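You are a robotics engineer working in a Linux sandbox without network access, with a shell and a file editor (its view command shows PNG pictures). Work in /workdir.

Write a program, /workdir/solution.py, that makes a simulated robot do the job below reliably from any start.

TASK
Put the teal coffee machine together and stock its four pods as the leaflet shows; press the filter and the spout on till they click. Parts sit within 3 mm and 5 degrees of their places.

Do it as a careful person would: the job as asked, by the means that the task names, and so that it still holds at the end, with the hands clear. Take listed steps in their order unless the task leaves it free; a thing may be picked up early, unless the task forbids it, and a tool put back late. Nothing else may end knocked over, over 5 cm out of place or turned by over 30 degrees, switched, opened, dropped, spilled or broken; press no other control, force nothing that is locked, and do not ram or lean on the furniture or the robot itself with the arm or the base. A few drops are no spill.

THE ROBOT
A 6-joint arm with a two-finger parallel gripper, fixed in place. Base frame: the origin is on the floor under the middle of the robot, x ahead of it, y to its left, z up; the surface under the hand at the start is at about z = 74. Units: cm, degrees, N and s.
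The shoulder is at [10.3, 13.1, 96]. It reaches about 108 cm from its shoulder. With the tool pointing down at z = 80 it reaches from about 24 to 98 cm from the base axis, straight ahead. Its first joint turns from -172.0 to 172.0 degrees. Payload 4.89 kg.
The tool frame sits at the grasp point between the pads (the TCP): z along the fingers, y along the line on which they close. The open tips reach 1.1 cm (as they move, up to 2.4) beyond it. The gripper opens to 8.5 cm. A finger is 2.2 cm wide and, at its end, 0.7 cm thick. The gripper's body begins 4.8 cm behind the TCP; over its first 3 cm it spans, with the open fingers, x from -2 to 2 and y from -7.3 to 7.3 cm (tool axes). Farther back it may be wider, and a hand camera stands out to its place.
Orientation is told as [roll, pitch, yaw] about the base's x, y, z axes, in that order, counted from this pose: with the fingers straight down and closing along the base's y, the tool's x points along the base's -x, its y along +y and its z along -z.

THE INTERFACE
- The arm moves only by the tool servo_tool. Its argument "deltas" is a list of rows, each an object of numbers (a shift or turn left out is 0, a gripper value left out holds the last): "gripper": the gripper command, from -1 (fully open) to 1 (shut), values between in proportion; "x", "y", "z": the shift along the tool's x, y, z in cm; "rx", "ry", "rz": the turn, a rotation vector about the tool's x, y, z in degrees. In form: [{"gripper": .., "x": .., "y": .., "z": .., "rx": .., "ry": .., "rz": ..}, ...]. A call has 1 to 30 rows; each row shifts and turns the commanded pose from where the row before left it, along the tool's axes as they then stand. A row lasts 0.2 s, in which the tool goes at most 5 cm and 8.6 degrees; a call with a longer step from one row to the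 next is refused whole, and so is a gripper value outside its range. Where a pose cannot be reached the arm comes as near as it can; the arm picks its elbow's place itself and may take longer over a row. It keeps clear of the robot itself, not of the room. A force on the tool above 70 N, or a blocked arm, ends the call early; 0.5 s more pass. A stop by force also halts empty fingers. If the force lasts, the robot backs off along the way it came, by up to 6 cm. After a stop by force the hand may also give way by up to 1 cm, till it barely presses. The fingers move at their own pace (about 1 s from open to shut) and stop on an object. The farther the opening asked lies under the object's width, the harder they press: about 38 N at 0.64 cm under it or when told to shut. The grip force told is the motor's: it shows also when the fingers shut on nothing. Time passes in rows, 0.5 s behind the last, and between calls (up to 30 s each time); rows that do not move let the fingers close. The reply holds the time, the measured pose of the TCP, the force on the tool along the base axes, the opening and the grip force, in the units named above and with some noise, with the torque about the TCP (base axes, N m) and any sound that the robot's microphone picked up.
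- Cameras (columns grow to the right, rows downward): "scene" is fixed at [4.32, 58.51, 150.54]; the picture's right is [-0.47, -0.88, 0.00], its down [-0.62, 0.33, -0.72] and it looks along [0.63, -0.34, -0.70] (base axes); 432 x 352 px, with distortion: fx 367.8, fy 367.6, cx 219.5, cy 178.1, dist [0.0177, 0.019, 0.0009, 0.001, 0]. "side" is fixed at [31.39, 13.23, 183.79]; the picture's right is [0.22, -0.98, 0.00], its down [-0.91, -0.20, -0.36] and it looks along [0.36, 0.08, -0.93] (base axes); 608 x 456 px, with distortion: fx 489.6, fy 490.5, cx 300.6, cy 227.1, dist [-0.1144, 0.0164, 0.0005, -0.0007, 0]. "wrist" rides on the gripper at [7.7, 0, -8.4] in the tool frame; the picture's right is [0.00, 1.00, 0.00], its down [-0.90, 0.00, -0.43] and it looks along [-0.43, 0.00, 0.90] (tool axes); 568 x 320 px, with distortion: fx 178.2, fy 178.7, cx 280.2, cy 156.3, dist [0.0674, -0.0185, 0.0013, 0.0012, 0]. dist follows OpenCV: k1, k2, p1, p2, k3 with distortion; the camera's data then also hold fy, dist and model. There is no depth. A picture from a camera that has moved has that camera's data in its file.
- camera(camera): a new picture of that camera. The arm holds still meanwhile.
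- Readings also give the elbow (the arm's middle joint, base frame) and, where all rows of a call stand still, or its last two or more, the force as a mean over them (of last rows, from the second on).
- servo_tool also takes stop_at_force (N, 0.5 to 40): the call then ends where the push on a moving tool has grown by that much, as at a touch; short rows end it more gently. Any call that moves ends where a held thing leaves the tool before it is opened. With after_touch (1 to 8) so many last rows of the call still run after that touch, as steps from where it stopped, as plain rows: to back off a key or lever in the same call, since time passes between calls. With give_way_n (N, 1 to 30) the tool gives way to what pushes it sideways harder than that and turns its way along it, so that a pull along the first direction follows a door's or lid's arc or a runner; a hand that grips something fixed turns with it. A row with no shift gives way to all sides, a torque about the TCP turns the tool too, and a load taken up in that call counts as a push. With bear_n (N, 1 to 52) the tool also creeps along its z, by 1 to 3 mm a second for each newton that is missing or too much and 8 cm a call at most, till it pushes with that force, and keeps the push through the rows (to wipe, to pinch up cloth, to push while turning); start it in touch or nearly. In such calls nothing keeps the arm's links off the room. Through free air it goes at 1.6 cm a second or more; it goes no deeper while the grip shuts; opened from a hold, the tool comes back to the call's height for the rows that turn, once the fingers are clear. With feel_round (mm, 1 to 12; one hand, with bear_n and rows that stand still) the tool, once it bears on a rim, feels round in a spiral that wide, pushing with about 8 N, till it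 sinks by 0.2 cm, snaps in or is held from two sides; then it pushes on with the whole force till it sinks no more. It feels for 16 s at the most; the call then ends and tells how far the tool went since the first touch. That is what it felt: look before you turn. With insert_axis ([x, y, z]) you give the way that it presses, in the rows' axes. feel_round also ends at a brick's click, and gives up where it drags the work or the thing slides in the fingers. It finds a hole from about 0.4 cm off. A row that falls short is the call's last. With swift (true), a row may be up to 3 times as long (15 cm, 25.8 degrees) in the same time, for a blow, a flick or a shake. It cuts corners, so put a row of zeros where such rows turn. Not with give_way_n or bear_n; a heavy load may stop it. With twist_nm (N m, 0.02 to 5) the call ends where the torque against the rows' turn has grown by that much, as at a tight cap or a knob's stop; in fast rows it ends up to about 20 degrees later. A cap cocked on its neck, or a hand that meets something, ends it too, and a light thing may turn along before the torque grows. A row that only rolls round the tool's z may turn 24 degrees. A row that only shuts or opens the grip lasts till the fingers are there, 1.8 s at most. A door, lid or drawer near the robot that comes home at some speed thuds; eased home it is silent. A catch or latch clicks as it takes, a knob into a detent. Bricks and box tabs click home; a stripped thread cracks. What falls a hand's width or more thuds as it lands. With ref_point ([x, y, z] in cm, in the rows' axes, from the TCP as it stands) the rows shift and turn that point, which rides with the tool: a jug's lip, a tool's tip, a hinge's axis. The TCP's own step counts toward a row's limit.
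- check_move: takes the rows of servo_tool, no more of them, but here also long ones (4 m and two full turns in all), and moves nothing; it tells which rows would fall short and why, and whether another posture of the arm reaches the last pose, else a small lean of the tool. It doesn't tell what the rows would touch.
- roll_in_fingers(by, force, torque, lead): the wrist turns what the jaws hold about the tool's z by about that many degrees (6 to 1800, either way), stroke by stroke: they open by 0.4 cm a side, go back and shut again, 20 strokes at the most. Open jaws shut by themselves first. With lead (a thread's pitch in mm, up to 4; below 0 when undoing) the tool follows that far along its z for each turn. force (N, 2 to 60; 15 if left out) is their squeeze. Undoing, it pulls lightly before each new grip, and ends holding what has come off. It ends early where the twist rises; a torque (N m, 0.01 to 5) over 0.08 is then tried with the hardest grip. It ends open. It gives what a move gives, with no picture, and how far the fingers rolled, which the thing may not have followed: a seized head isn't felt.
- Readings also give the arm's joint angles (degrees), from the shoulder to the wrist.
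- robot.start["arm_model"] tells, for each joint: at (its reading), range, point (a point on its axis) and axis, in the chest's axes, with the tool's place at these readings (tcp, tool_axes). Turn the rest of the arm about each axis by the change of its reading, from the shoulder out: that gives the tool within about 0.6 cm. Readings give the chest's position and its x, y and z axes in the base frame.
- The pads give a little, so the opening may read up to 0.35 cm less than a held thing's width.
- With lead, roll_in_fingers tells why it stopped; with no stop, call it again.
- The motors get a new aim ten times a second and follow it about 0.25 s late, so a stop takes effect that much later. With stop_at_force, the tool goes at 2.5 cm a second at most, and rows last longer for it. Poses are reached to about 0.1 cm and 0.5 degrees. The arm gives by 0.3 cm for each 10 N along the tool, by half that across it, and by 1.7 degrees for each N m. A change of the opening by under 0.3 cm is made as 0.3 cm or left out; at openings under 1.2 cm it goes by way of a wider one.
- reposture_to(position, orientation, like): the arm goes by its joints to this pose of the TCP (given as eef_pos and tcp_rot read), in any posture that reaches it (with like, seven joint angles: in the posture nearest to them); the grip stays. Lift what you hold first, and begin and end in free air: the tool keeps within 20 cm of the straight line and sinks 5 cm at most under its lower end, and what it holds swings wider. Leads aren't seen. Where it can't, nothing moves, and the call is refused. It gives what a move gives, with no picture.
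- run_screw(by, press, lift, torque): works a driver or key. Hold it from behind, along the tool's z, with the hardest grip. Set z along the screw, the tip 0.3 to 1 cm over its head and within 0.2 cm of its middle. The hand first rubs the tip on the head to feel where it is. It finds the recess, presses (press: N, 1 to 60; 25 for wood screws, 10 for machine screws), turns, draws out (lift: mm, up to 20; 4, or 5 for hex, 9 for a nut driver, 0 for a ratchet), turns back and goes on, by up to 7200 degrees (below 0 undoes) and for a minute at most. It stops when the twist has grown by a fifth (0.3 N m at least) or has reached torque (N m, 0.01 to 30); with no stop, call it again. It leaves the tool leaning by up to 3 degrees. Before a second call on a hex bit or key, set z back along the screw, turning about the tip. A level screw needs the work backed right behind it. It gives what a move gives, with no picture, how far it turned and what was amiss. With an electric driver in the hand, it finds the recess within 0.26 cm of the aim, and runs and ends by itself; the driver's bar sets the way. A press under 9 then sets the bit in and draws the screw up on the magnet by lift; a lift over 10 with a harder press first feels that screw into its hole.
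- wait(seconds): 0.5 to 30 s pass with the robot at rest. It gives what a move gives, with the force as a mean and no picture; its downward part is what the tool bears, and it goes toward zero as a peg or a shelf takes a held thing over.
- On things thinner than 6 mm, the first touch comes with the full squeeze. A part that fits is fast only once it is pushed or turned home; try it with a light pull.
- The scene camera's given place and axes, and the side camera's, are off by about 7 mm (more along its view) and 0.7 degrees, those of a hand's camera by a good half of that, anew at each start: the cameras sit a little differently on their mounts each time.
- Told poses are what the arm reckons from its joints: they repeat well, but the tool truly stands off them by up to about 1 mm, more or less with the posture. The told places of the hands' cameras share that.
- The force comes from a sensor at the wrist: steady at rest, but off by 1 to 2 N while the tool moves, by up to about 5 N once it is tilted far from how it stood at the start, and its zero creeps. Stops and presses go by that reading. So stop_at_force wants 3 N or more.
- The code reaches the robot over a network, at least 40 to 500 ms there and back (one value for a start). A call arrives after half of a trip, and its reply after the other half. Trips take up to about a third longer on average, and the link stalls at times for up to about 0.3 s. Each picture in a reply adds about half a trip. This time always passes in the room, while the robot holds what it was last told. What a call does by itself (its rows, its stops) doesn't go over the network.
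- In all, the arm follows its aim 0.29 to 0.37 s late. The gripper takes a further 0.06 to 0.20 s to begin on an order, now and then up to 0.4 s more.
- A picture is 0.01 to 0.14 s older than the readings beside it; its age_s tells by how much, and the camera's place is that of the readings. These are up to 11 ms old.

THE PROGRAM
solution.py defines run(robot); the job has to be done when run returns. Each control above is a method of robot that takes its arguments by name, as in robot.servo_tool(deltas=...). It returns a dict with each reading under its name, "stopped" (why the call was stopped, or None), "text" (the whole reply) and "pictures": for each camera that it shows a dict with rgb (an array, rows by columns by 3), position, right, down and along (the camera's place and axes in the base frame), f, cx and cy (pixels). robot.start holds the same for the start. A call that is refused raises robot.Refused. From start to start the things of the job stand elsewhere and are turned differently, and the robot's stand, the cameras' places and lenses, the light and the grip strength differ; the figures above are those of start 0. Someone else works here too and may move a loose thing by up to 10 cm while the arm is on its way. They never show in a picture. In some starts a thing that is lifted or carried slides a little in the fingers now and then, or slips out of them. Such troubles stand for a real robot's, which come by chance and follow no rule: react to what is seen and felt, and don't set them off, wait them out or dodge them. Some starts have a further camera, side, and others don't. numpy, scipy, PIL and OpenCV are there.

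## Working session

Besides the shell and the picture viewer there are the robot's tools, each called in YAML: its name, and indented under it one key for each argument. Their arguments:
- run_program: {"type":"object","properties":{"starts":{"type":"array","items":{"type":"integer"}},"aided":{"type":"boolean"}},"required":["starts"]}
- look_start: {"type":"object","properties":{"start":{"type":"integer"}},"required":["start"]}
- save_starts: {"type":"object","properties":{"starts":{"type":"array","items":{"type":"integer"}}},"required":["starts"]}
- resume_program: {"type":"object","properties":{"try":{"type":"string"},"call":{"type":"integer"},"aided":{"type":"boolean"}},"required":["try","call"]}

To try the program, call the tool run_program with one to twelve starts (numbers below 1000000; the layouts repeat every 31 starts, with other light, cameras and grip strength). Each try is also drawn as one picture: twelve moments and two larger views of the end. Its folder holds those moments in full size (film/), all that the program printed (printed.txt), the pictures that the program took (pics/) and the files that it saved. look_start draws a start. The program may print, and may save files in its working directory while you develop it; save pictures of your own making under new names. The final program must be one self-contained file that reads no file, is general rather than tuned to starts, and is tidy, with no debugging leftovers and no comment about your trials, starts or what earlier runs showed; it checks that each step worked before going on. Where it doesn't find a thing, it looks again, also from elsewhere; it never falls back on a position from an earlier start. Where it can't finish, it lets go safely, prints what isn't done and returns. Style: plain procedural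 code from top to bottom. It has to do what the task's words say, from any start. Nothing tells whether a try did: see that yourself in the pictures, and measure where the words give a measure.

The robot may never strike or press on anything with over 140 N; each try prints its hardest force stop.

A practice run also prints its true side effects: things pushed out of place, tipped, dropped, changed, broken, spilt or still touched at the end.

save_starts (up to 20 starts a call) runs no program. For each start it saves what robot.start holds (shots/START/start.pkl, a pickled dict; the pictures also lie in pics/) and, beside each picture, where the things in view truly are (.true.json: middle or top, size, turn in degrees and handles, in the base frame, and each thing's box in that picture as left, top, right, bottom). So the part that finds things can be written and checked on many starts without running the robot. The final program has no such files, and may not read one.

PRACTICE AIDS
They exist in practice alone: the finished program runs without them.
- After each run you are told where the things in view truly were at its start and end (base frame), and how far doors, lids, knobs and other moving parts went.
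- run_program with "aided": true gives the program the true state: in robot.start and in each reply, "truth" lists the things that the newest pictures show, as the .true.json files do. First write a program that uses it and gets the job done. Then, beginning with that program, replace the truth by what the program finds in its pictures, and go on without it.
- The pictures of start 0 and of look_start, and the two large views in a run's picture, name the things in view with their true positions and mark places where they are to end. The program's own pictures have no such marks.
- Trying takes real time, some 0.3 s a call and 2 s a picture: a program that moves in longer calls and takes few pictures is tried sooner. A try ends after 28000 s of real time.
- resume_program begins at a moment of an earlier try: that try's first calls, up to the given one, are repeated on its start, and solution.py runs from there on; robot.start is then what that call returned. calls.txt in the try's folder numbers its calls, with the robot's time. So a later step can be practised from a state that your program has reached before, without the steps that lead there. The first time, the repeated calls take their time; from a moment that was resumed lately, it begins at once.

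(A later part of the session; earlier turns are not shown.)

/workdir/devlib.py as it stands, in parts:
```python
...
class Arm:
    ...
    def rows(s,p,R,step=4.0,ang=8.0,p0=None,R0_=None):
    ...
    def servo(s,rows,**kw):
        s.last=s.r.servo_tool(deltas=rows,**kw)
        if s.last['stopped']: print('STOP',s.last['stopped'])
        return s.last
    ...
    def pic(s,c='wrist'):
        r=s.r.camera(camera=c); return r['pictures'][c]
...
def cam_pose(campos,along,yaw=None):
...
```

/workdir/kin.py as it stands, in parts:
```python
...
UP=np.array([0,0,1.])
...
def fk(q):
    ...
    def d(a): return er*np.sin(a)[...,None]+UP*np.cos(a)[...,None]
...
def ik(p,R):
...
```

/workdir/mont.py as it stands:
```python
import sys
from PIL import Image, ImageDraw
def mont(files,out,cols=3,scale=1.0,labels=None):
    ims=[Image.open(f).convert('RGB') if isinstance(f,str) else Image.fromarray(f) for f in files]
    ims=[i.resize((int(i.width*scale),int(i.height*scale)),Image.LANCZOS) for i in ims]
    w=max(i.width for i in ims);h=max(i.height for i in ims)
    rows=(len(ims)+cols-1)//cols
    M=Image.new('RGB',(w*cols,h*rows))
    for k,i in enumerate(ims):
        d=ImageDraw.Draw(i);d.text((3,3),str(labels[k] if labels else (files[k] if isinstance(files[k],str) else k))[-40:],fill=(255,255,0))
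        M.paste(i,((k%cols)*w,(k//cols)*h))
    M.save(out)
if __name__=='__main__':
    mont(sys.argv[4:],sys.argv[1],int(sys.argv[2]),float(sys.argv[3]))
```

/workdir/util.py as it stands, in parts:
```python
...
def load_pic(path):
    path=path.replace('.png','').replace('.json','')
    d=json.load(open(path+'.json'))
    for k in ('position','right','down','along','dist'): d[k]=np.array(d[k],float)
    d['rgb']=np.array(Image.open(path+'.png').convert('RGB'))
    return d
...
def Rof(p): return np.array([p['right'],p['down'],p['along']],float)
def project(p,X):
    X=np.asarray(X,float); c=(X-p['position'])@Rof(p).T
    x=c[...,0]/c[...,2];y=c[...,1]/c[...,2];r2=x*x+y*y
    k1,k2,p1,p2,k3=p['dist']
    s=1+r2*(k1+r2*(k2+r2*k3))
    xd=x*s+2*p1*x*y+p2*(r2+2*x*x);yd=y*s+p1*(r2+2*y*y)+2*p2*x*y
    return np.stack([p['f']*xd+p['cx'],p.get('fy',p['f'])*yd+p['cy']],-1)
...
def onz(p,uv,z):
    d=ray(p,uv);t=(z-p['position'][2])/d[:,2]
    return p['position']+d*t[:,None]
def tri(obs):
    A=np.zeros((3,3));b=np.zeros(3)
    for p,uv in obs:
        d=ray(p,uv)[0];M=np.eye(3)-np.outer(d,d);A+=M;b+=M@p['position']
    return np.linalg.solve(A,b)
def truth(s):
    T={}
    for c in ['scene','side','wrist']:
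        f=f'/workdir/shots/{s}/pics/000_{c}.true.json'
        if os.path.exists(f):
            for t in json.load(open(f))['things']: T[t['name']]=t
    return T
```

View /workdir/v/a.png

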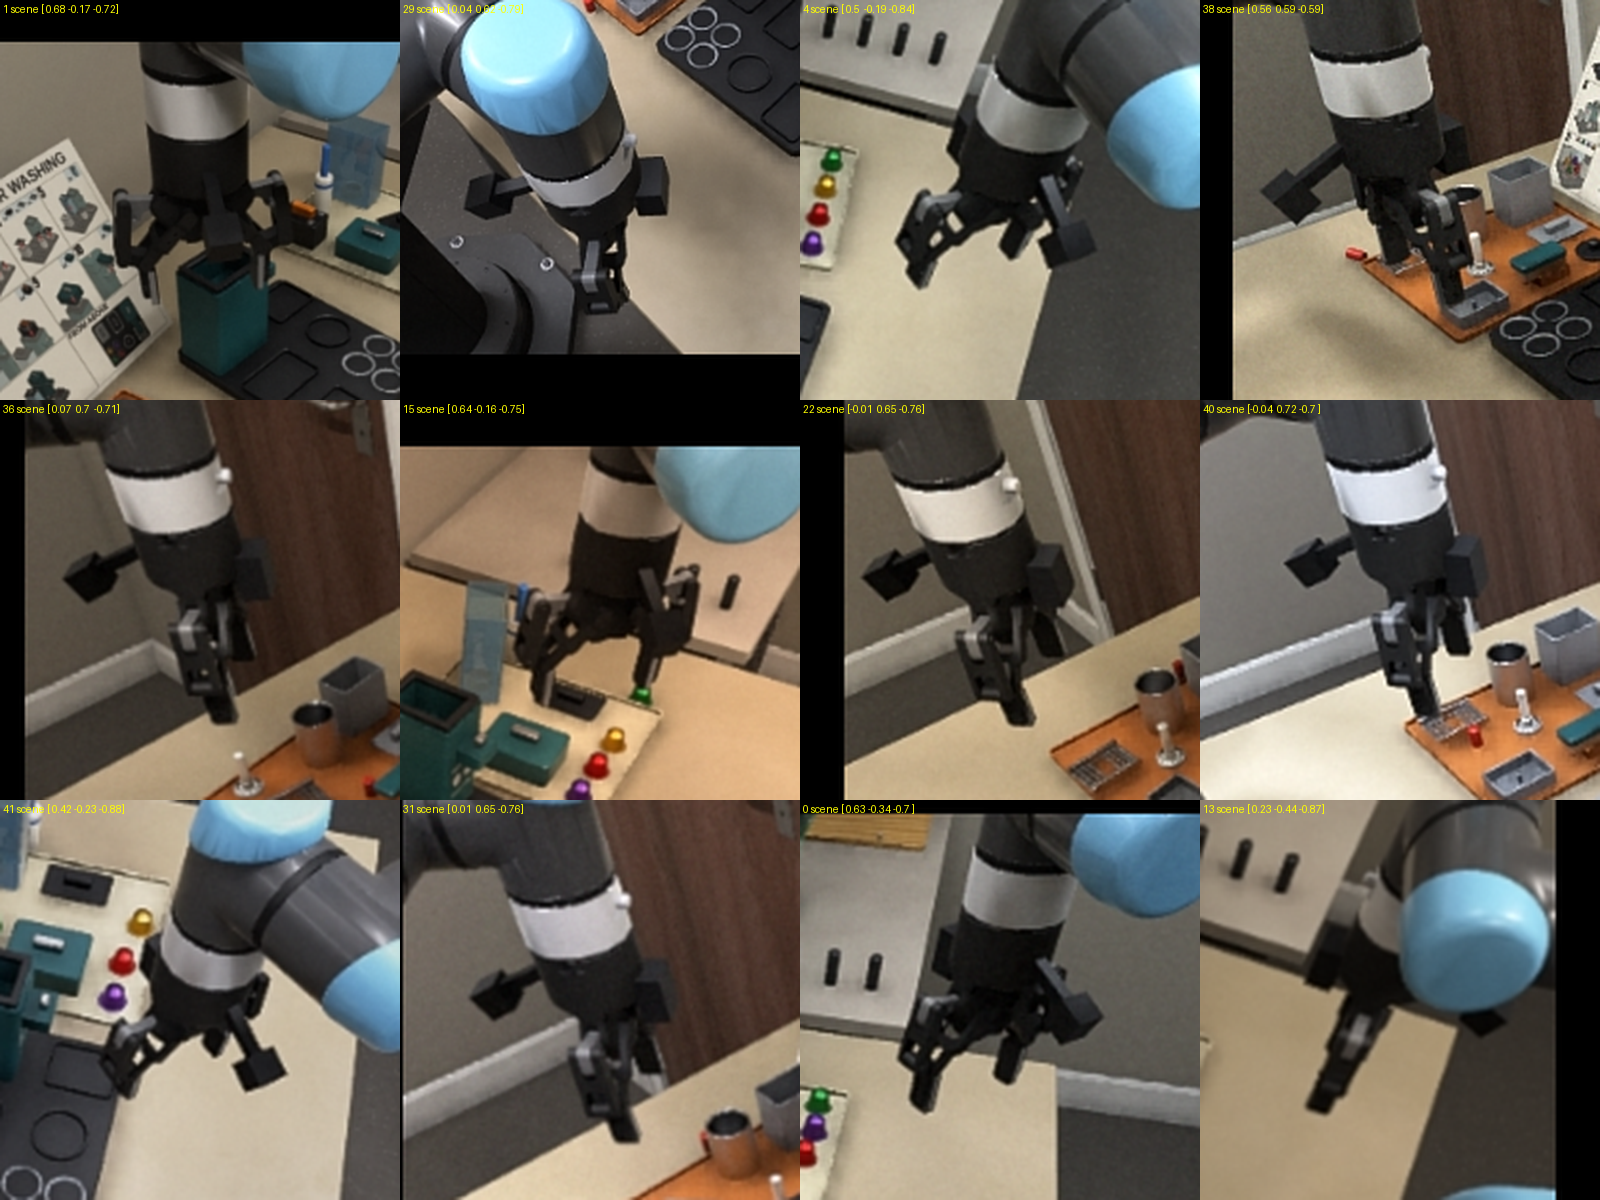

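```bash
cd /workdir; cat >> kin.py <<'E'
def tip(w): return 1.1+np.sqrt(5.75**2-(w/2-0.57)**2)-4.4
def chain(a,b,r,n): return np.c_[np.linspace(a,b,n),np.full(n,r)]
def hand_balls(w):
    t,h=tip(w),w/2;B=[]
    k=np.interp(w,[0,8.5],[0.8,0.0])
    knee=np.array([3.06+3.17*np.cos(k-0.12),-8.35+3.17*np.sin(k-0.12)])
    for s in (-1,1):
        for x in (-0.75,0,0.75): B.append(chain([x,s*(h+.37),t-.35],[x,s*(h+.37),t-3.6],.38,6))
        for x in (-0.7,0.7):
            B.append(chain([x,s*(h+0.9),t-3.2],[x,s*(h+2.4),t-5.0],.7,3))
            B.append(chain([x,s*(h+2.5),t-5.9],[x,s*knee[0],knee[1]],.75,4))
        for x in (-1.3,0,1.3): B.append(chain([x,s*(h+.75),t-4.45],[x,s*1.6,-7.4],.7,4))
        B.append([[0,s*4.4,-8.2,1.3],[0,s*1.3,-7.0,2.1]])
    B+= [chain([0,0,-10.2],[0,0,-26],3.95,8),chain([4.5,0,-11.5],[6.5,0,-10.5],1.1,2),[[8.3,0,-9.7,2.4],[-4.3,0,-9.3,2.2],[-4.3,0,-11.7,2.2]]]
    return np.concatenate(B)
def arm_balls(q):
    _,_,(E,W,el,a5,P5)=fk(q)
    B=[E+(W-E)*t+.7*el for t in np.linspace(0.3,1,9)]+[W+el*t for t in (-2.5,4,7.5,10.5)]+[P5-a5*t for t in (3.3,6.6,10,12.5)]
    return np.stack(B,-2),np.full(len(B),4.3)
E
python3 -c "
from PIL import Image
from mont import mont
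from kin import *
from util import *
ims=[]
for s in [1,29,4,38,36,15,22,40,41,31,0,13]:
    c='scene'
    p=load_pic(f'shots/{s}/pics/000_{c}');d=pickle.load(open(f'shots/{s}/start.pkl','rb'))
    X=np.array(d['eef_pos'])+[0,0,8];u=project(p,X);dist=(X-p['position'])@p['along']
    r=int(18*p['f']/dist);u=np.round(u);k=250/r
    im=np.array(Image.fromarray(p['rgb']).crop((u[0]-r,u[1]-r,u[0]+r,u[1]+r)).resize((500,500),Image.LANCZOS))
    im=(255*(im/255.)**.6).astype(np.uint8)
    q=np.radians(np.array(d['joint angles'])[[0,1,3,4,5,6]]);P,R,_=fk(q)
    B=hand_balls(8.5);C=B[:,:3]@R.T+P;a,ar=arm_balls(q)
    for c_,r_ in zip(np.r_[C,a],np.r_[B[:,3],ar]):
        v=(project(p,c_)-u+r+.5)*k;cv2.circle(im,tuple(int(x) for x in v),int(r_*p['f']/((c_-p['position'])@p['along'])*k),(255,0,0),1)
    ims.append(im)
mont(ims[:9],'v/a.png',3,1)
"
```

```text
(no output)
```

View /workdir/v/a.png

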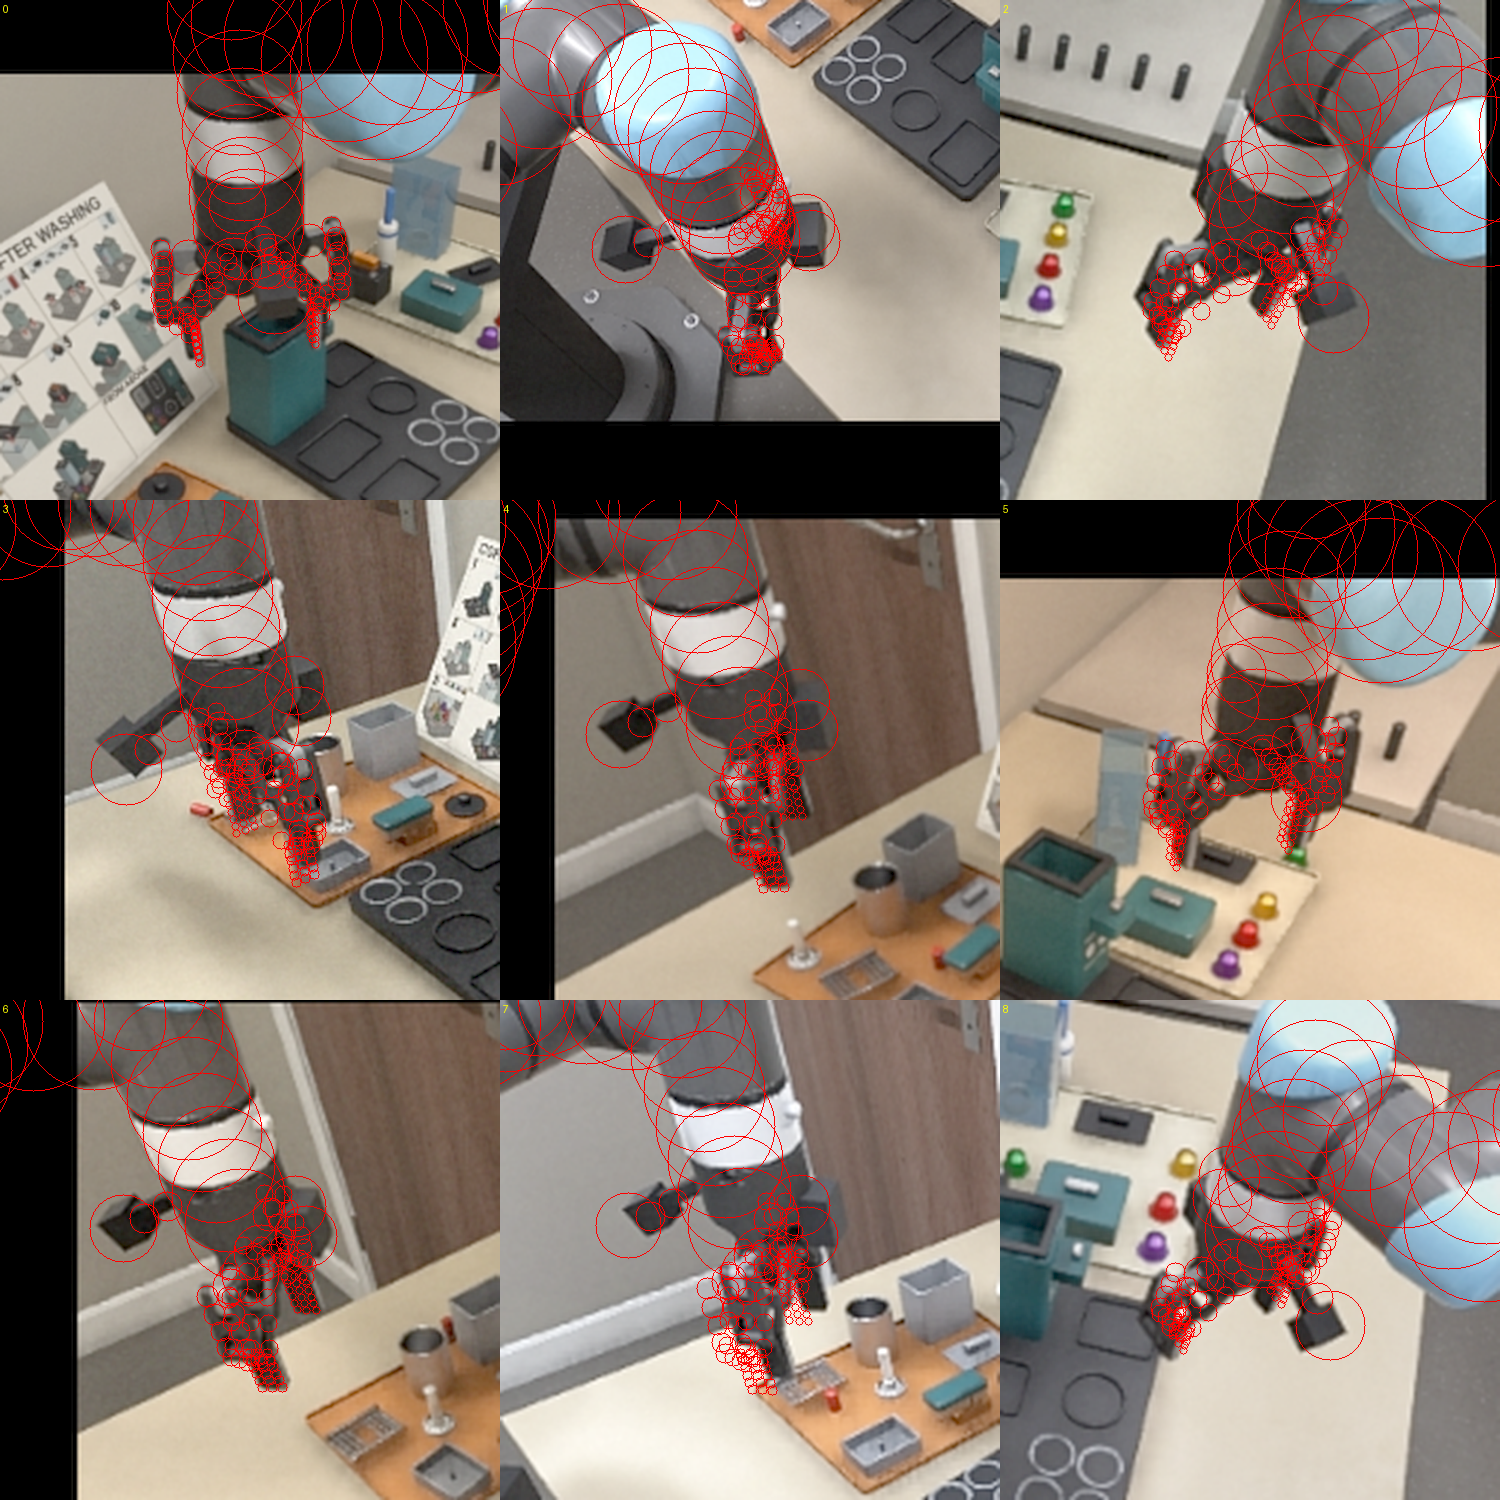

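```bash
cd /workdir; python3 -c "
from util import *
from mont import mont
ims=[]
for s in (30,3):
  for c in ('scene','side'):
    im=Image.open(f'shots/{s}/pics/000_{c}.png');ims.append(np.array(im.resize((int(im.width*1.5),int(im.height*1.5)),Image.LANCZOS)))
mont(ims,'v/a.png',2)
"
```

```text
(no output)
```

View /workdir/v/a.png

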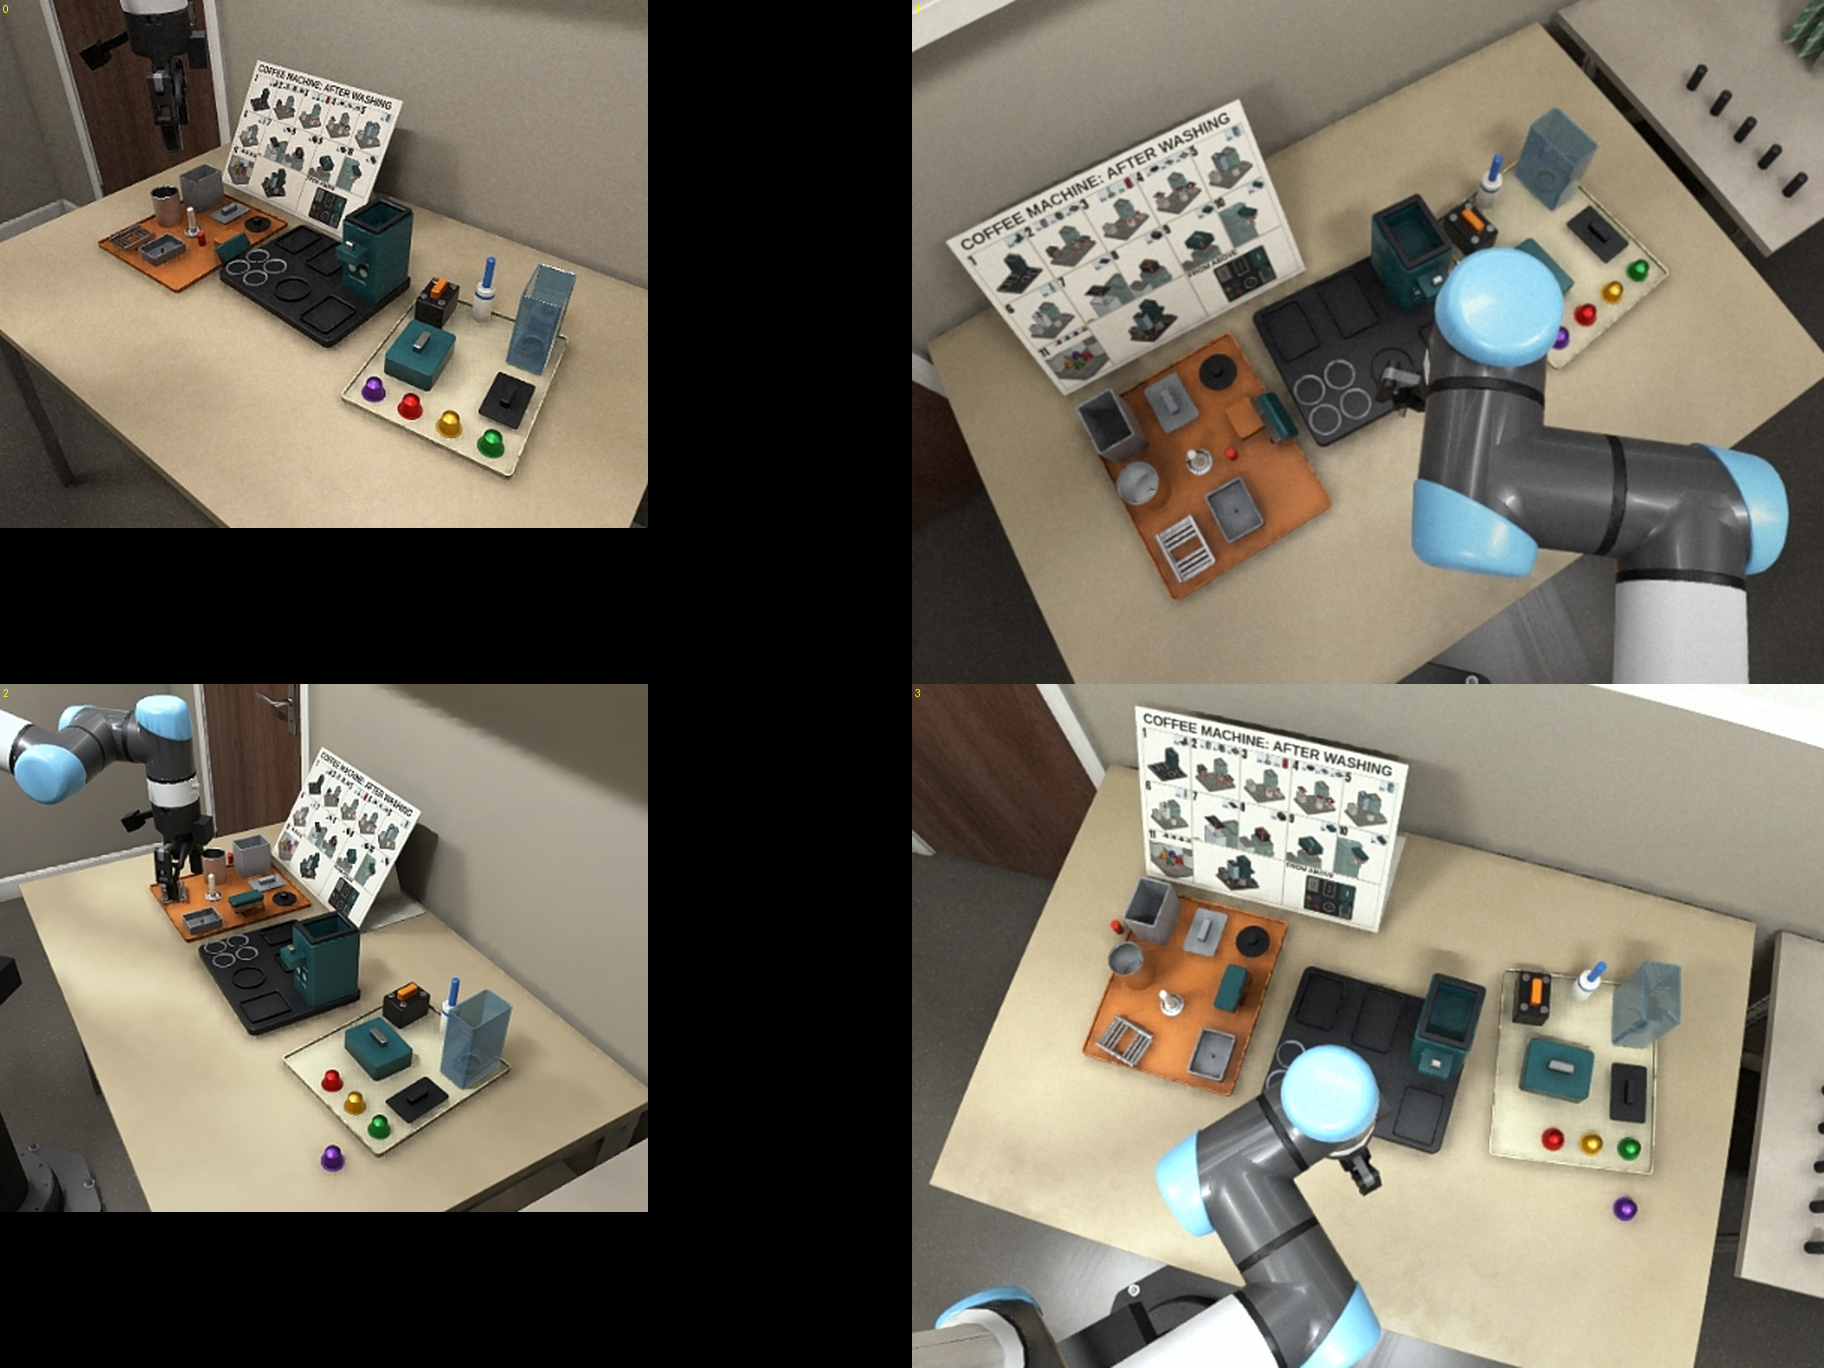

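```bash
cd /workdir; cat > tourplan.py <<'E'
from util import *
from kin import *
from devlib import cam_pose
import sys
def rz(a): return Rot.from_euler('z',a,degrees=True).as_matrix()
def f(u,o=(0,0)): return (np.array(u)-o+.5)/1.5-.5
def world(s,extra):
    T=truth(s);B=[];tg={}
    for k,t in T.items():
        c=np.array(t['centre']);R=rz(t['yaw']);h=np.array(t['size'])/2
        if 'coffee machine' in k:
            B.append((c*[1,1,0]+[0,0,75.2],R,np.array([14.6,11.8,1.2])));B.append((c+R@[9.6,4.3,0],R,np.array([4.4,7.5,8.5])))
            M=(c*[1,1,0],R)
        else: B.append((c,R,h));tg[k]=c
    B.append((np.array([60,0,64.]),np.eye(3),np.array([200,200,10.4])))
    for k,(c,h) in extra.items():
        if k=='leaf':
            BL,BR=c,h;ex=(BR-BL)/np.linalg.norm(BR-BL);ey=np.cross(UP,ex);up=ey*.5+UP*.866
            B.append(((BL+BR)/2+up*15,np.stack([ex,up,np.cross(ex,up)],1),np.array([22,16,1.5])))
            B.append(((BL+BR)/2+ey*30,np.stack([ex,ey,UP],1),np.array([200,10,100])))
            B.append(((BL+BR)/2+ey*20+UP*75,np.stack([ex,ey,UP],1),np.array([200,32,20])))
        else: B.append((np.array(c),np.eye(3),np.array(h)));tg[k]=np.array(c)
    return B,tg,M
def clear(q,B,w=8.5):
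    P,R,_=fk(q);H=hand_balls(w);a,ar=arm_balls(q)
    C=np.concatenate([np.einsum('nij,kj->nki',R,H[:,:3])+P[:,None],a],1);r=np.r_[H[:,3],ar]
    best=np.full(len(q),99.)
    for c,Rb,h in B:
        d=np.abs((C-c)@Rb)-h
        best=np.minimum(best,(np.linalg.norm(np.maximum(d,0),axis=-1)+np.minimum(d.max(-1),0)-r).min(1))
    return best
def lerp(a,b):
    n=int(max(2,np.abs(a-b).max()/0.02));return np.linspace(a,b,n)
def lifted(q,B):
    P,R,_=fk(q);out=[q]
    for k in range(60):
        P=P+[0,0,.7]
        for j in range(10):
            q2,ok=ik(P,R)
            if ok and q2[2]>np.radians(15): break
            P=P-0.3*np.r_[P[:2],0]/np.linalg.norm(P[:2])
        out.append(q2)
    return out
def path(a,b,B):
    A,Bb=lifted(a,B),lifted(b,B)
    for i in range(0,60,4):
        pts=np.concatenate([A[:i+1],lerp(A[i],Bb[i]),Bb[:i+1][::-1]])
        if clear(pts,B).min()>1.0: return pts
    return None
def views(c,B,azs,els,ds=np.arange(8,26,1.)):
    out=[]
    for az,el in zip(azs,els):
        cand=[]
        for d in ds:
          for da in (0,-15,15):
            v=np.array([np.cos(np.radians(az+da))*np.cos(np.radians(el)),np.sin(np.radians(az+da))*np.cos(np.radians(el)),-np.sin(np.radians(el))])
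            for up in (0,10,20):
                for roll in ((0,180,40,-40,90,-90,140,-140)):
                    P,R=cam_pose(c-v*d,v,az+da+roll)
                    R=R@Rot.from_euler('y',-up,degrees=True).as_matrix();P=c-v*d-R@[7.7,0,-8.4]
                    q,ok=ik(P,R)
                    if ok and q[2]>np.radians(14) and R[2,2]<-0.4 and 35<np.degrees(q[4])<145: cand.append((d+abs(da)/15+up/15+2*(1+R[2,2]),q))
        if not cand: continue
        cand.sort(key=lambda t:t[0]);Q=np.array([x[1] for x in cand]);g=clear(Q,B)>1.5
        if g.any(): out.append(Q[g][0])
    return out
def plan(s,extra,names):
    B,tg,M=world(s,extra);my=truth(s)['teal coffee machine']['yaw']
    for k,v in {'rings':(-9,-5,76),'jugring':(0.5,-5,76),'dripring':(9.5,-6,76),'tankring':(0,6,76),'boxring':(-10,6,76),'tower':(9.6,6,90),'peg':(9.6,-1,86)}.items(): tg[k]=M[0]+M[1]@v
    d=pickle.load(open(f'shots/{s}/start.pkl','rb'));q=np.radians(np.array(d['joint angles'])[[0,1,3,4,5,6]])
    out=[]
    for k,c in tg.items():
        if names and k not in names: continue
        V=views(c,B,my+np.array([90,90,0,180,45,135,-90]),[89,30,35,35,55,55,45])
        V.sort(key=lambda x:x[5])
        for v in V:
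            p=path(q,v,B)
            if p is not None: out.append((k,c,p));q=v
        print(k,len(V),[round(float(np.linalg.norm(fk(v)[0]+fk(v)[1]@[7.7,0,-8.4]-c)),1) for v in V],flush=True)
    pickle.dump(out,open(f'tour{s}.pkl','wb'));print(len(out))
if __name__=='__main__':
    o=(912,0);a=load_pic('shots/30/pics/000_side');b=load_pic('shots/30/pics/000_scene')
    fil=tri([(a,f((1497,158),o)),(b,f((490,260)))]);sp=tri([(a,f((1276,416),o)),(b,f((233,247)))])
    BL,BR=onz(a,[f((1064,393),o),f((1305,270),o)],74.2);print(fil,sp,BL,BR)
    plan(30,{'filter':([*fil[:2],81],[2,2,7]),'spout':([*sp[:2],76.5],[4.5,4.5,2.5]),'stand':([*onz(a,f((1243,415),o),77)[0][:2],76],[3,3,2]),'leaf':(BL,BR)},None)
    o=(912,684);o2=(0,684);a=load_pic('shots/3/pics/000_side');b=load_pic('shots/3/pics/000_scene')
    fil=tri([(a,f((1602,965),o)),(b,f((455,981),o2))]);sp=tri([(a,f((1230,986),o)),(b,f((246,898),o2))])
    BL,BR=onz(a,[f((1147,880),o),f((1380,930),o)],74.2);print(fil,sp,BL,BR)
    plan(3,{'filter':([*fil[:2],81],[2,2,7]),'spout':([*sp[:2],78],[4.5,4.5,2.5]),'leaf':(BL,BR)},['spout','filter','red float','purple coffee pod','peg','tower','cup grid'])
E
time python3 tourplan.py
cat > solution.py <<'E'
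import sys; sys.path.insert(0,'/workdir')
from devlib import *
from kin import fk
def follow(A,Q):
    P,R,_=fk(Q);p,r=A.p,A.R;rows=[];i=0
    while i<len(P):
        j=i
        while j+1<len(P) and np.linalg.norm(P[j+1]-p)<3.5 and np.degrees(Rot.from_matrix(r.T@R[j+1]).magnitude())<7.5: j+=1
        rows+=A.rows(P[j],R[j],p0=p,R0_=r);p,r=P[j],R[j];i=j+1
    rows+=[{'x':0}]*2
    for i in range(0,len(rows),30): A.servo(rows[i:i+30])
def run(robot):
    A=Arm(robot);s=30 if abs(A.p[0]-51.76)<.1 else 3
    log=[]
    for k,c,Q in pickle.load(open(f'/workdir/tour{s}.pkl','rb')):
        follow(A,Q);p=A.pic();P,R,_=fk(Q[-1])
        print(k,np.round(A.p-P,2),np.round(np.degrees(Rot.from_matrix(R.T@A.R).as_rotvec()),2),np.round(A.R.T@(p['position']-A.p),2))
        log.append((k,c,p,A.p,A.R,A.last['joint angles']))
    pickle.dump(log,open('tourlog.pkl','wb'))
E
```

```text
[98.49764802 16.16362291 87.1541185 ] [55.03701803 39.8855428  76.60015094] [50.81458693 73.17212967 74.2       ] [79.33387862 42.08942624 74.2       ]
drip tray 7 [8.0, 11.0, 8.0, 10.0, 8.0, 11.0, 11.0]
red float 7 [13.0, 12.0, 13.0, 13.0, 12.0, 16.0, 11.0]
cup grid 7 [14.0, 9.0, 12.0, 10.0, 9.0, 10.0, 8.0]
grey pod box 7 [10.0, 8.0, 8.0, 8.0, 14.0, 8.0, 8.0]
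grey box lid 6 [11.0, 12.0, 16.0, 12.0, 15.0, 16.0]
frother jug 7 [11.0, 11.0, 8.0, 9.0, 9.0, 9.0, 8.0]
frother whisk 7 [11.0, 11.0, 8.0, 9.0, 13.0, 13.0, 9.0]
round frother lid 6 [8.0, 10.0, 14.0, 14.0, 9.0, 10.0]
clear water tank 5 [12.0, 15.0, 9.0, 12.0, 12.0]
black tank lid 5 [13.0, 10.0, 11.0, 10.0, 13.0]
brew unit 6 [9.0, 12.0, 25.0, 11.0, 19.0, 14.0]
teal machine hood 7 [9.0, 9.0, 10.0, 9.0, 11.0, 9.0, 10.0]
gold coffee pod 7 [9.0, 8.0, 8.0, 8.0, 9.0, 11.0, 8.0]
purple coffee pod 7 [8.0, 9.0, 11.0, 9.0, 10.0, 8.0, 10.0]
green coffee pod 7 [12.0, 9.0, 8.0, 8.0, 8.0, 11.0, 8.0]
filter 5 [11.0, 11.0, 11.0, 12.0, 11.0]
spout 7 [9.0, 9.0, 9.0, 11.0, 12.0, 13.0, 8.0]
stand 7 [11.0, 13.0, 13.0, 10.0, 12.0, 11.0, 11.0]
rings 7 [9.0, 11.0, 13.0, 8.0, 9.0, 11.0, 8.0]
jugring 7 [11.0, 11.0, 13.0, 10.0, 13.0, 10.0, 19.0]
dripring 6 [14.0, 13.0, 19.0, 14.0, 18.0, 16.0]
tankring 6 [11.0, 22.0, 13.0, 13.0, 14.0, 12.0]
boxring 7 [9.0, 9.0, 8.0, 9.0, 8.0, 13.0, 9.0]
tower 7 [9.0, 8.0, 8.0, 12.0, 10.0, 8.0, 8.0]
peg 7 [9.0, 12.0, 11.0, 9.0, 9.0, 9.0, 8.0]
161
[100.93987802  21.68427599  85.63453034] [50.60040624 49.87757651 76.78731074] [46.71457805 76.3411591  74.2       ] [77.73735288 47.813669   74.2       ]
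red float 7 [11.0, 15.0, 11.0, 12.0, 13.0, 15.0, 13.0]
cup grid 7 [13.0, 8.0, 11.0, 10.0, 8.0, 10.0, 8.0]
purple coffee pod 7 [10.0, 10.0, 8.0, 8.0, 11.0, 8.0, 8.0]
filter 5 [11.0, 12.0, 15.0, 11.0, 16.0]
spout 7 [9.0, 9.0, 9.0, 8.0, 9.0, 9.0, 8.0]
tower 7 [8.0, 8.0, 12.0, 10.0, 8.0, 8.0, 8.0]
peg 7 [9.0, 11.0, 9.0, 9.0, 12.0, 9.0, 8.0]
40
real	1m20.160s
user	1m19.314s
sys	0m1.032s
```

run_program:
  starts: [30,3]

```text
start 30: the program ran to its end; ended at 732 s after 350 calls; force stops 0; side effects: none; picture: runs/005_start30/film.png
truly, at the start (base frame, cm): teal coffee machine middle [70.4, 29.5, 82.5], turned -49.0 degrees; drip tray middle [40.6, 42.2, 75.5], turned -47.0 degrees; red float middle [48.2, 44.9, 75.8], turned 51.0 degrees; cup grid middle [33.8, 47.6, 75.2], turned -45.0 degrees; grey pod box middle [47.6, 62.1, 78.4], turned -45.0 degrees; grey box lid middle [53.6, 56.1, 75.5], turned -45.0 degrees; frother jug middle [40.5, 55.0, 78.1], turned -45.0 degrees; frother whisk middle [46.2, 49.3, 77.5], turned -45.0 degrees; round frother lid middle [59.8, 50.5, 75.6], turned -45.0 degrees; clear water tank middle [104.1, 6.9, 81.4], turned -38.0 degrees; black tank lid middle [96.4, -2.9, 75.5], turned -38.0 degrees; brew unit middle [91.0, 17.8, 77.7], turned -38.0 degrees; teal machine hood middle [85.4, 6.6, 76.9], turned -38.0 degrees; gold coffee pod middle [86.6, -6.5, 75.8], turned -38.0 degrees; purple coffee pod middle [77.1, 1.0, 75.8], turned -38.0 degrees; green coffee pod middle [91.4, -10.2, 75.8], turned -38.0 degrees
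truly, at the end (base frame, cm): teal coffee machine middle [70.4, 29.5, 82.5], turned -49.0 degrees; drip tray middle [41.5, 39.6, 75.5], turned -50.0 degrees; red float middle [48.2, 44.9, 75.8], turned 51.0 degrees; cup grid middle [33.8, 47.6, 75.2], turned -45.0 degrees; grey pod box middle [47.6, 62.1, 78.4], turned -45.0 degrees; grey box lid middle [53.6, 56.1, 75.5], turned -45.0 degrees; frother jug middle [40.5, 55.0, 78.1], turned -45.0 degrees; frother whisk middle [46.2, 49.3, 77.5], turned -45.0 degrees; round frother lid middle [59.8, 50.5, 75.6], turned -45.0 degrees; clear water tank middle [104.1, 6.9, 81.4], turned -38.0 degrees; black tank lid middle [96.4, -2.9, 75.5], turned -38.0 degrees; brew unit middle [91.0, 17.8, 77.7], turned -38.0 degrees; teal machine hood middle [85.4, 6.6, 76.9], turned -38.0 degrees; gold coffee pod middle [86.6, -6.5, 75.8], turned -38.0 degrees; purple coffee pod middle [77.1, 1.0, 75.8], turned -38.0 degrees; green coffee pod middle [91.4, -10.2, 75.8], turned -38.0 degrees
14 -0.36 -0.08] [ 7.64  0.06 -8.49]
jugring [ 0.05 -0.01 -0.  ] [-0.13  0.05  0.25] [ 7.66  0.09 -8.48]
jugring [ 0.04  0.02 -0.03] [-0.02  0.17 -0.15] [ 7.72 -0.05 -8.57]
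jugring [-0.13  0.    0.09] [ 0.04 -0.1   0.14] [ 7.73 -0.06 -8.5 ]
jugring [ 0.01 -0.   -0.07] [-0.11 -0.01 -0.13] [ 7.65 -0.1  -8.5 ]
jugring [ 0.04 -0.09  0.  ] [-0.1   0.04  0.17] [ 7.63 -0.04 -8.47]
jugring [0.01 0.   0.  ] [-0.1   0.11 -0.33] [ 7.6  -0.05 -8.46]
jugring [-0.05  0.1   0.03] [-0.23  0.31 -0.23] [ 7.69 -0.01 -8.56]
dripring [ 0.02  0.04 -0.04] [-0.05 -0.1   0.51] [ 7.76  0.01 -8.55]
dripring [-0.05  0.01  0.04] [ 0.19 -0.06 -0.16] [ 7.64 -0.07 -8.51]
dripring [-0.   -0.01  0.04] [-0.25  0.1  -0.36] [ 7.62 -0.06 -8.45]
dripring [-0.08  0.02 -0.06] [-0.18  0.16  0.16] [ 7.64  0.11 -8.47]
dripring [0.03 0.04 0.03] [-0.12  0.06 -0.05] [ 7.7  -0.01 -8.56]
dripring [ 0.02 -0.02 -0.01] [ 0.07 -0.16  0.27] [ 7.66  0.05 -8.51]
tankring [-0.07 -0.04 -0.04] [ 0.16  0.2  -0.08] [ 7.73 -0.03 -8.53]
tankring [-0.    0.05 -0.04] [-0.04  0.   -0.06] [ 7.74 -0.04 -8.5 ]
tankring [-0.03 -0.06  0.03] [-0.14  0.03 -0.07] [ 7.64 -0.11 -8.47]
tankring [ 0.05 -0.   -0.02] [ 0.04  0.04 -0.2 ] [ 7.67 -0.06 -8.48]
tankring [-0.01  0.09 -0.05] [-0.    0.14  0.17] [ 7.6   0.01 -8.48]
boxring [-0.03 -0.03  0.03] [ 0.03 -0.06  0.15] [ 7.68  0.02 -8.53]
boxring [-0.03  0.01  0.02] [ 0.05 -0.16 -0.09] [ 7.7  -0.   -8.55]
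boxring [0.01 0.03 0.01] [-0.01  0.24 -0.21] [ 7.67 -0.07 -8.52]
boxring [ 0.01  0.01 -0.02] [-0.   -0.16  0.17] [ 7.6  -0.07 -8.5 ]
boxring [ 0.02 -0.06  0.  ] [ 0.    0.14 -0.  ] [ 7.6  -0.02 -8.47]
boxring [-0.04  0.01  0.02] [0.24 0.07 0.06] [ 7.62  0.04 -8.52]
boxring [-0.04  0.01 -0.04] [-0.17 -0.06  0.15] [ 7.61  0.05 -8.5 ]
tower [0.06 0.06 0.02] [ 0.02 -0.06 -0.06] [ 7.68  0.05 -8.54]
tower [-0.01 -0.04  0.02] [ 0.    0.04 -0.17] [ 7.72 -0.03 -8.52]
tower [ 0.01 -0.02  0.01] [ 0.06  0.   -0.06] [ 7.75 -0.04 -8.5 ]
tower [-0.01 -0.03 -0.02] [0.   0.24 0.  ] [ 7.64 -0.07 -8.5 ]
tower [0.02 0.   0.03] [ 0.05 -0.16  0.26] [ 7.62 -0.05 -8.48]
tower [-0.01  0.03 -0.05] [ 0.05 -0.06  0.13] [ 7.59 -0.04 -8.44]
peg [ 0.   -0.01  0.02] [ 0.11 -0.36  0.23] [ 7.76  0.06 -8.47]
peg [-0.01  0.03  0.05] [ 0.01 -0.09 -0.47] [ 7.69 -0.07 -8.47]
peg [-0.06 -0.01 -0.06] [ 0.1   0.14 -0.  ] [ 7.66  0.07 -8.53]
peg [0.   0.04 0.04] [-0.06 -0.14 -0.1 ] [ 7.74 -0.03 -8.56]
peg [0.07 0.03 0.01] [-0.08 -0.49  0.1 ] [ 7.63  0.1  -8.45]
peg [-0.02 -0.   -0.04] [ 0.16  0.14 -0.19] [ 7.67  0.09 -8.51]

start 3: the program ran to its end; ended at 200 s after 84 calls; force stops 0; side effects: none; picture: runs/005_start3/film.png
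truly, at the start (base frame, cm): teal coffee machine middle [64.7, 28.6, 82.5], turned -47.0 degrees; drip tray middle [43.0, 41.2, 75.5], turned -45.0 degrees; red float middle [38.4, 69.5, 75.4], turned -133.0 degrees; cup grid middle [31.5, 50.4, 75.3], turned 31.0 degrees; grey pod box middle [45.3, 67.2, 78.4], turned -45.0 degrees; grey box lid middle [51.3, 61.2, 75.5], turned -45.0 degrees; frother jug middle [38.2, 60.1, 78.1], turned -45.0 degrees; frother whisk middle [40.9, 52.3, 77.5], turned -21.0 degrees; round frother lid middle [57.5, 55.6, 75.6], turned -45.0 degrees; clear water tank middle [105.3, 13.2, 81.4], turned -37.0 degrees; black tank lid middle [97.8, 3.2, 75.5], turned -37.0 degrees; brew unit middle [92.1, 23.9, 77.7], turned -37.0 degrees; teal machine hood middle [89.2, 12.0, 76.9], turned 47.0 degrees; gold coffee pod middle [88.1, -0.5, 75.8], turned -37.0 degrees; purple coffee pod middle [87.3, -11.5, 75.4], turned 153.0 degrees; green coffee pod middle [93.0, -4.2, 75.8], turned -37.0 degrees
truly, at the end (base frame, cm): teal coffee machine middle [64.7, 28.6, 82.5], turned -47.0 degrees; drip tray middle [43.0, 41.2, 75.5], turned -45.0 degrees; red float middle [38.4, 69.5, 75.4], turned -133.0 degrees; cup grid middle [31.5, 50.4, 75.3], turned 31.0 degrees; grey pod box middle [45.3, 67.2, 78.4], turned -45.0 degrees; grey box lid middle [51.3, 61.2, 75.5], turned -45.0 degrees; frother jug middle [38.2, 60.1, 78.1], turned -45.0 degrees; frother whisk middle [40.9, 52.3, 77.5], turned -21.0 degrees; round frother lid middle [57.5, 55.6, 75.6], turned -45.0 degrees; clear water tank middle [105.3, 13.2, 81.4], turned -37.0 degrees; black tank lid middle [97.8, 3.2, 75.5], turned -37.0 degrees; brew unit middle [92.1,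 23.9, 77.7], turned -37.0 degrees; teal machine hood middle [89.2, 12.0, 76.9], turned 47.0 degrees; gold coffee pod middle [88.1, -0.5, 75.8], turned -37.0 degrees; purple coffee pod middle [87.3, -11.5, 75.4], turned 153.0 degrees; green coffee pod middle [93.0, -4.2, 75.8], turned -37.0 degrees
1 -0.26  0.02] [ 7.61  0.01 -8.44]
red float [ 0.03 -0.01 -0.01] [0.14 0.02 0.3 ] [ 7.61 -0.02 -8.52]
red float [ 0.03 -0.01  0.02] [ 0.05 -0.16 -0.26] [ 7.68  0.03 -8.53]
cup grid [-0.1   0.04 -0.08] [0.13 0.04 0.09] [ 7.71 -0.05 -8.55]
cup grid [ 0.06 -0.    0.01] [ 0.13 -0.08 -0.06] [ 7.6  -0.06 -8.45]
cup grid [-0.05  0.    0.01] [-0.11 -0.06  0.1 ] [ 7.68 -0.06 -8.54]
cup grid [ 0.04 -0.01  0.  ] [-0.16  0.14 -0.24] [ 7.62 -0.05 -8.49]
cup grid [-0.03 -0.05  0.04] [ 0.11 -0.47  0.06] [ 7.6  -0.02 -8.42]
cup grid [ 0.02  0.05 -0.03] [ 0.14 -0.04 -0.13] [ 7.7   0.07 -8.5 ]
cup grid [ 0.02 -0.03  0.05] [0.03 0.25 0.07] [ 7.68  0.05 -8.47]
purple coffee pod [-0.29 -0.18  0.22] [-0.1   0.34  0.35] [ 7.64 -0.07 -8.51]
purple coffee pod [ 0.03 -0.02 -0.02] [-0.2  -0.36 -0.  ] [ 7.6  -0.04 -8.46]
purple coffee pod [-0.05  0.04  0.04] [ 0.26 -0.16 -0.14] [ 7.6   0.02 -8.47]
purple coffee pod [ 0.03 -0.01 -0.02] [ 0.3   0.14 -0.17] [ 7.66  0.05 -8.51]
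purple coffee pod [ 0.07 -0.01 -0.02] [-0.19 -0.06 -0.11] [ 7.7   0.05 -8.55]
purple coffee pod [-0.04 -0.03  0.06] [0.13 0.14 0.15] [ 7.65  0.08 -8.55]
purple coffee pod [ 0.06 -0.03  0.04] [-0.15  0.04 -0.26] [ 7.7  -0.05 -8.54]
filter [ 0.11  0.03 -0.06] [-0.19  0.08  0.35] [ 7.71 -0.09 -8.51]
filter [-0.06  0.    0.02] [-0.28 -0.17  0.08] [ 7.65 -0.04 -8.46]
filter [0.06 0.01 0.01] [-0.11 -0.23 -0.31] [ 7.62  0.01 -8.45]
filter [-0.02  0.01 -0.04] [0.24 0.21 0.23] [ 7.63 -0.02 -8.51]
filter [ 0.05 -0.05  0.01] [-0.1   0.24  0.17] [ 7.66  0.06 -8.52]
spout [-0.17 -0.17 -0.05] [-0.25  0.04  0.13] [ 7.61 -0.07 -8.45]
spout [-0.01  0.   -0.03] [-0.1   0.08 -0.18] [ 7.6  -0.01 -8.49]
spout [-0.04 -0.01  0.05] [ 0.15 -0.46  0.17] [ 7.61  0.03 -8.46]
spout [ 0.04 -0.02  0.  ] [ 0.3  -0.01 -0.21] [ 7.67  0.08 -8.52]
spout [ 0.04  0.01 -0.01] [-0.06 -0.06 -0.4 ] [ 7.71  0.05 -8.51]
spout [-0.01 -0.    0.03] [ 0.28 -0.16  0.07] [ 7.71  0.05 -8.53]
spout [-0.01 -0.03  0.01] [ 0.17  0.14 -0.15] [ 7.68 -0.08 -8.55]
tower [-0.06 -0.04 -0.01] [0.05 0.04 0.13] [ 7.6  -0.04 -8.49]
tower [0.02 0.04 0.06] [ 0.15 -0.06 -0.09] [ 7.59 -0.02 -8.46]
tower [-0.03  0.01 -0.06] [-0.26  0.1   0.14] [ 7.64 -0.03 -8.53]
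tower [ 0.06 -0.04  0.04] [-0.17 -0.06 -0.07] [ 7.58  0.04 -8.47]
tower [ 0.04 -0.01 -0.01] [-0.15 -0.26 -0.26] [ 7.63  0.03 -8.51]
tower [-0.08  0.   -0.02] [0.23 0.14 0.19] [ 7.66  0.07 -8.49]
tower [ 0.03  0.01 -0.02] [-0.01  0.14  0.23] [ 7.69 -0.04 -8.57]
peg [-0.03  0.03 -0.02] [ 0.12 -0.21 -0.32] [ 7.71 -0.04 -8.55]
```

```bash
cd /workdir; cat > ba.py <<'E'
from util import *
from kin import *
from scipy.optimize import least_squares
import sys
for s in (30,3):
    L=pickle.load(open(f'runs/005_start{s}/tourlog.pkl','rb'))
    A=np.concatenate([np.c_[l[4],np.eye(3)] for l in L]);b=np.concatenate([l[2]['position']-l[3] for l in L])
    x=np.linalg.lstsq(A,b,rcond=None)[0];print(x,np.std(A@x-b))
    C=np.array([Rof(l[2])@l[4] for l in L]);print(C.mean(0),C.std(0).max())
    print(np.array([fk(np.radians(np.array(l[5])[[0,1,3,4,5,6]]))[0]-l[3] for l in L]).std(0))
E
python3 ba.py
```

```text
[ 7.68029761e+00  8.93061598e-04 -8.46041423e+00  3.56194029e-02
 -5.87409047e-02  5.92343014e-02] 0.01624691853179395
[[-1.87471137e-04  1.00000444e+00  9.15209336e-05]
 [-9.02763574e-01 -1.32568535e-04 -4.30151566e-01]
 [-4.30140623e-01 -1.59241980e-04  9.02767308e-01]] 0.0007494733083150612
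[0.02793146 0.03762714 0.04295465]
[ 7.68589329e+00 -7.81835336e-03 -8.45596542e+00  2.23248935e-02
  5.68479628e-02  6.40780033e-02] 0.01837774659730622
[[ 9.01132733e-04  9.99998336e-01 -4.51521571e-04]
 [-9.02890241e-01  6.19316109e-04 -4.29867364e-01]
 [-4.29850053e-01  8.00631133e-04  9.02887515e-01]] 0.0016507306001715908
[0.03375151 0.0351042  0.05057883]
```

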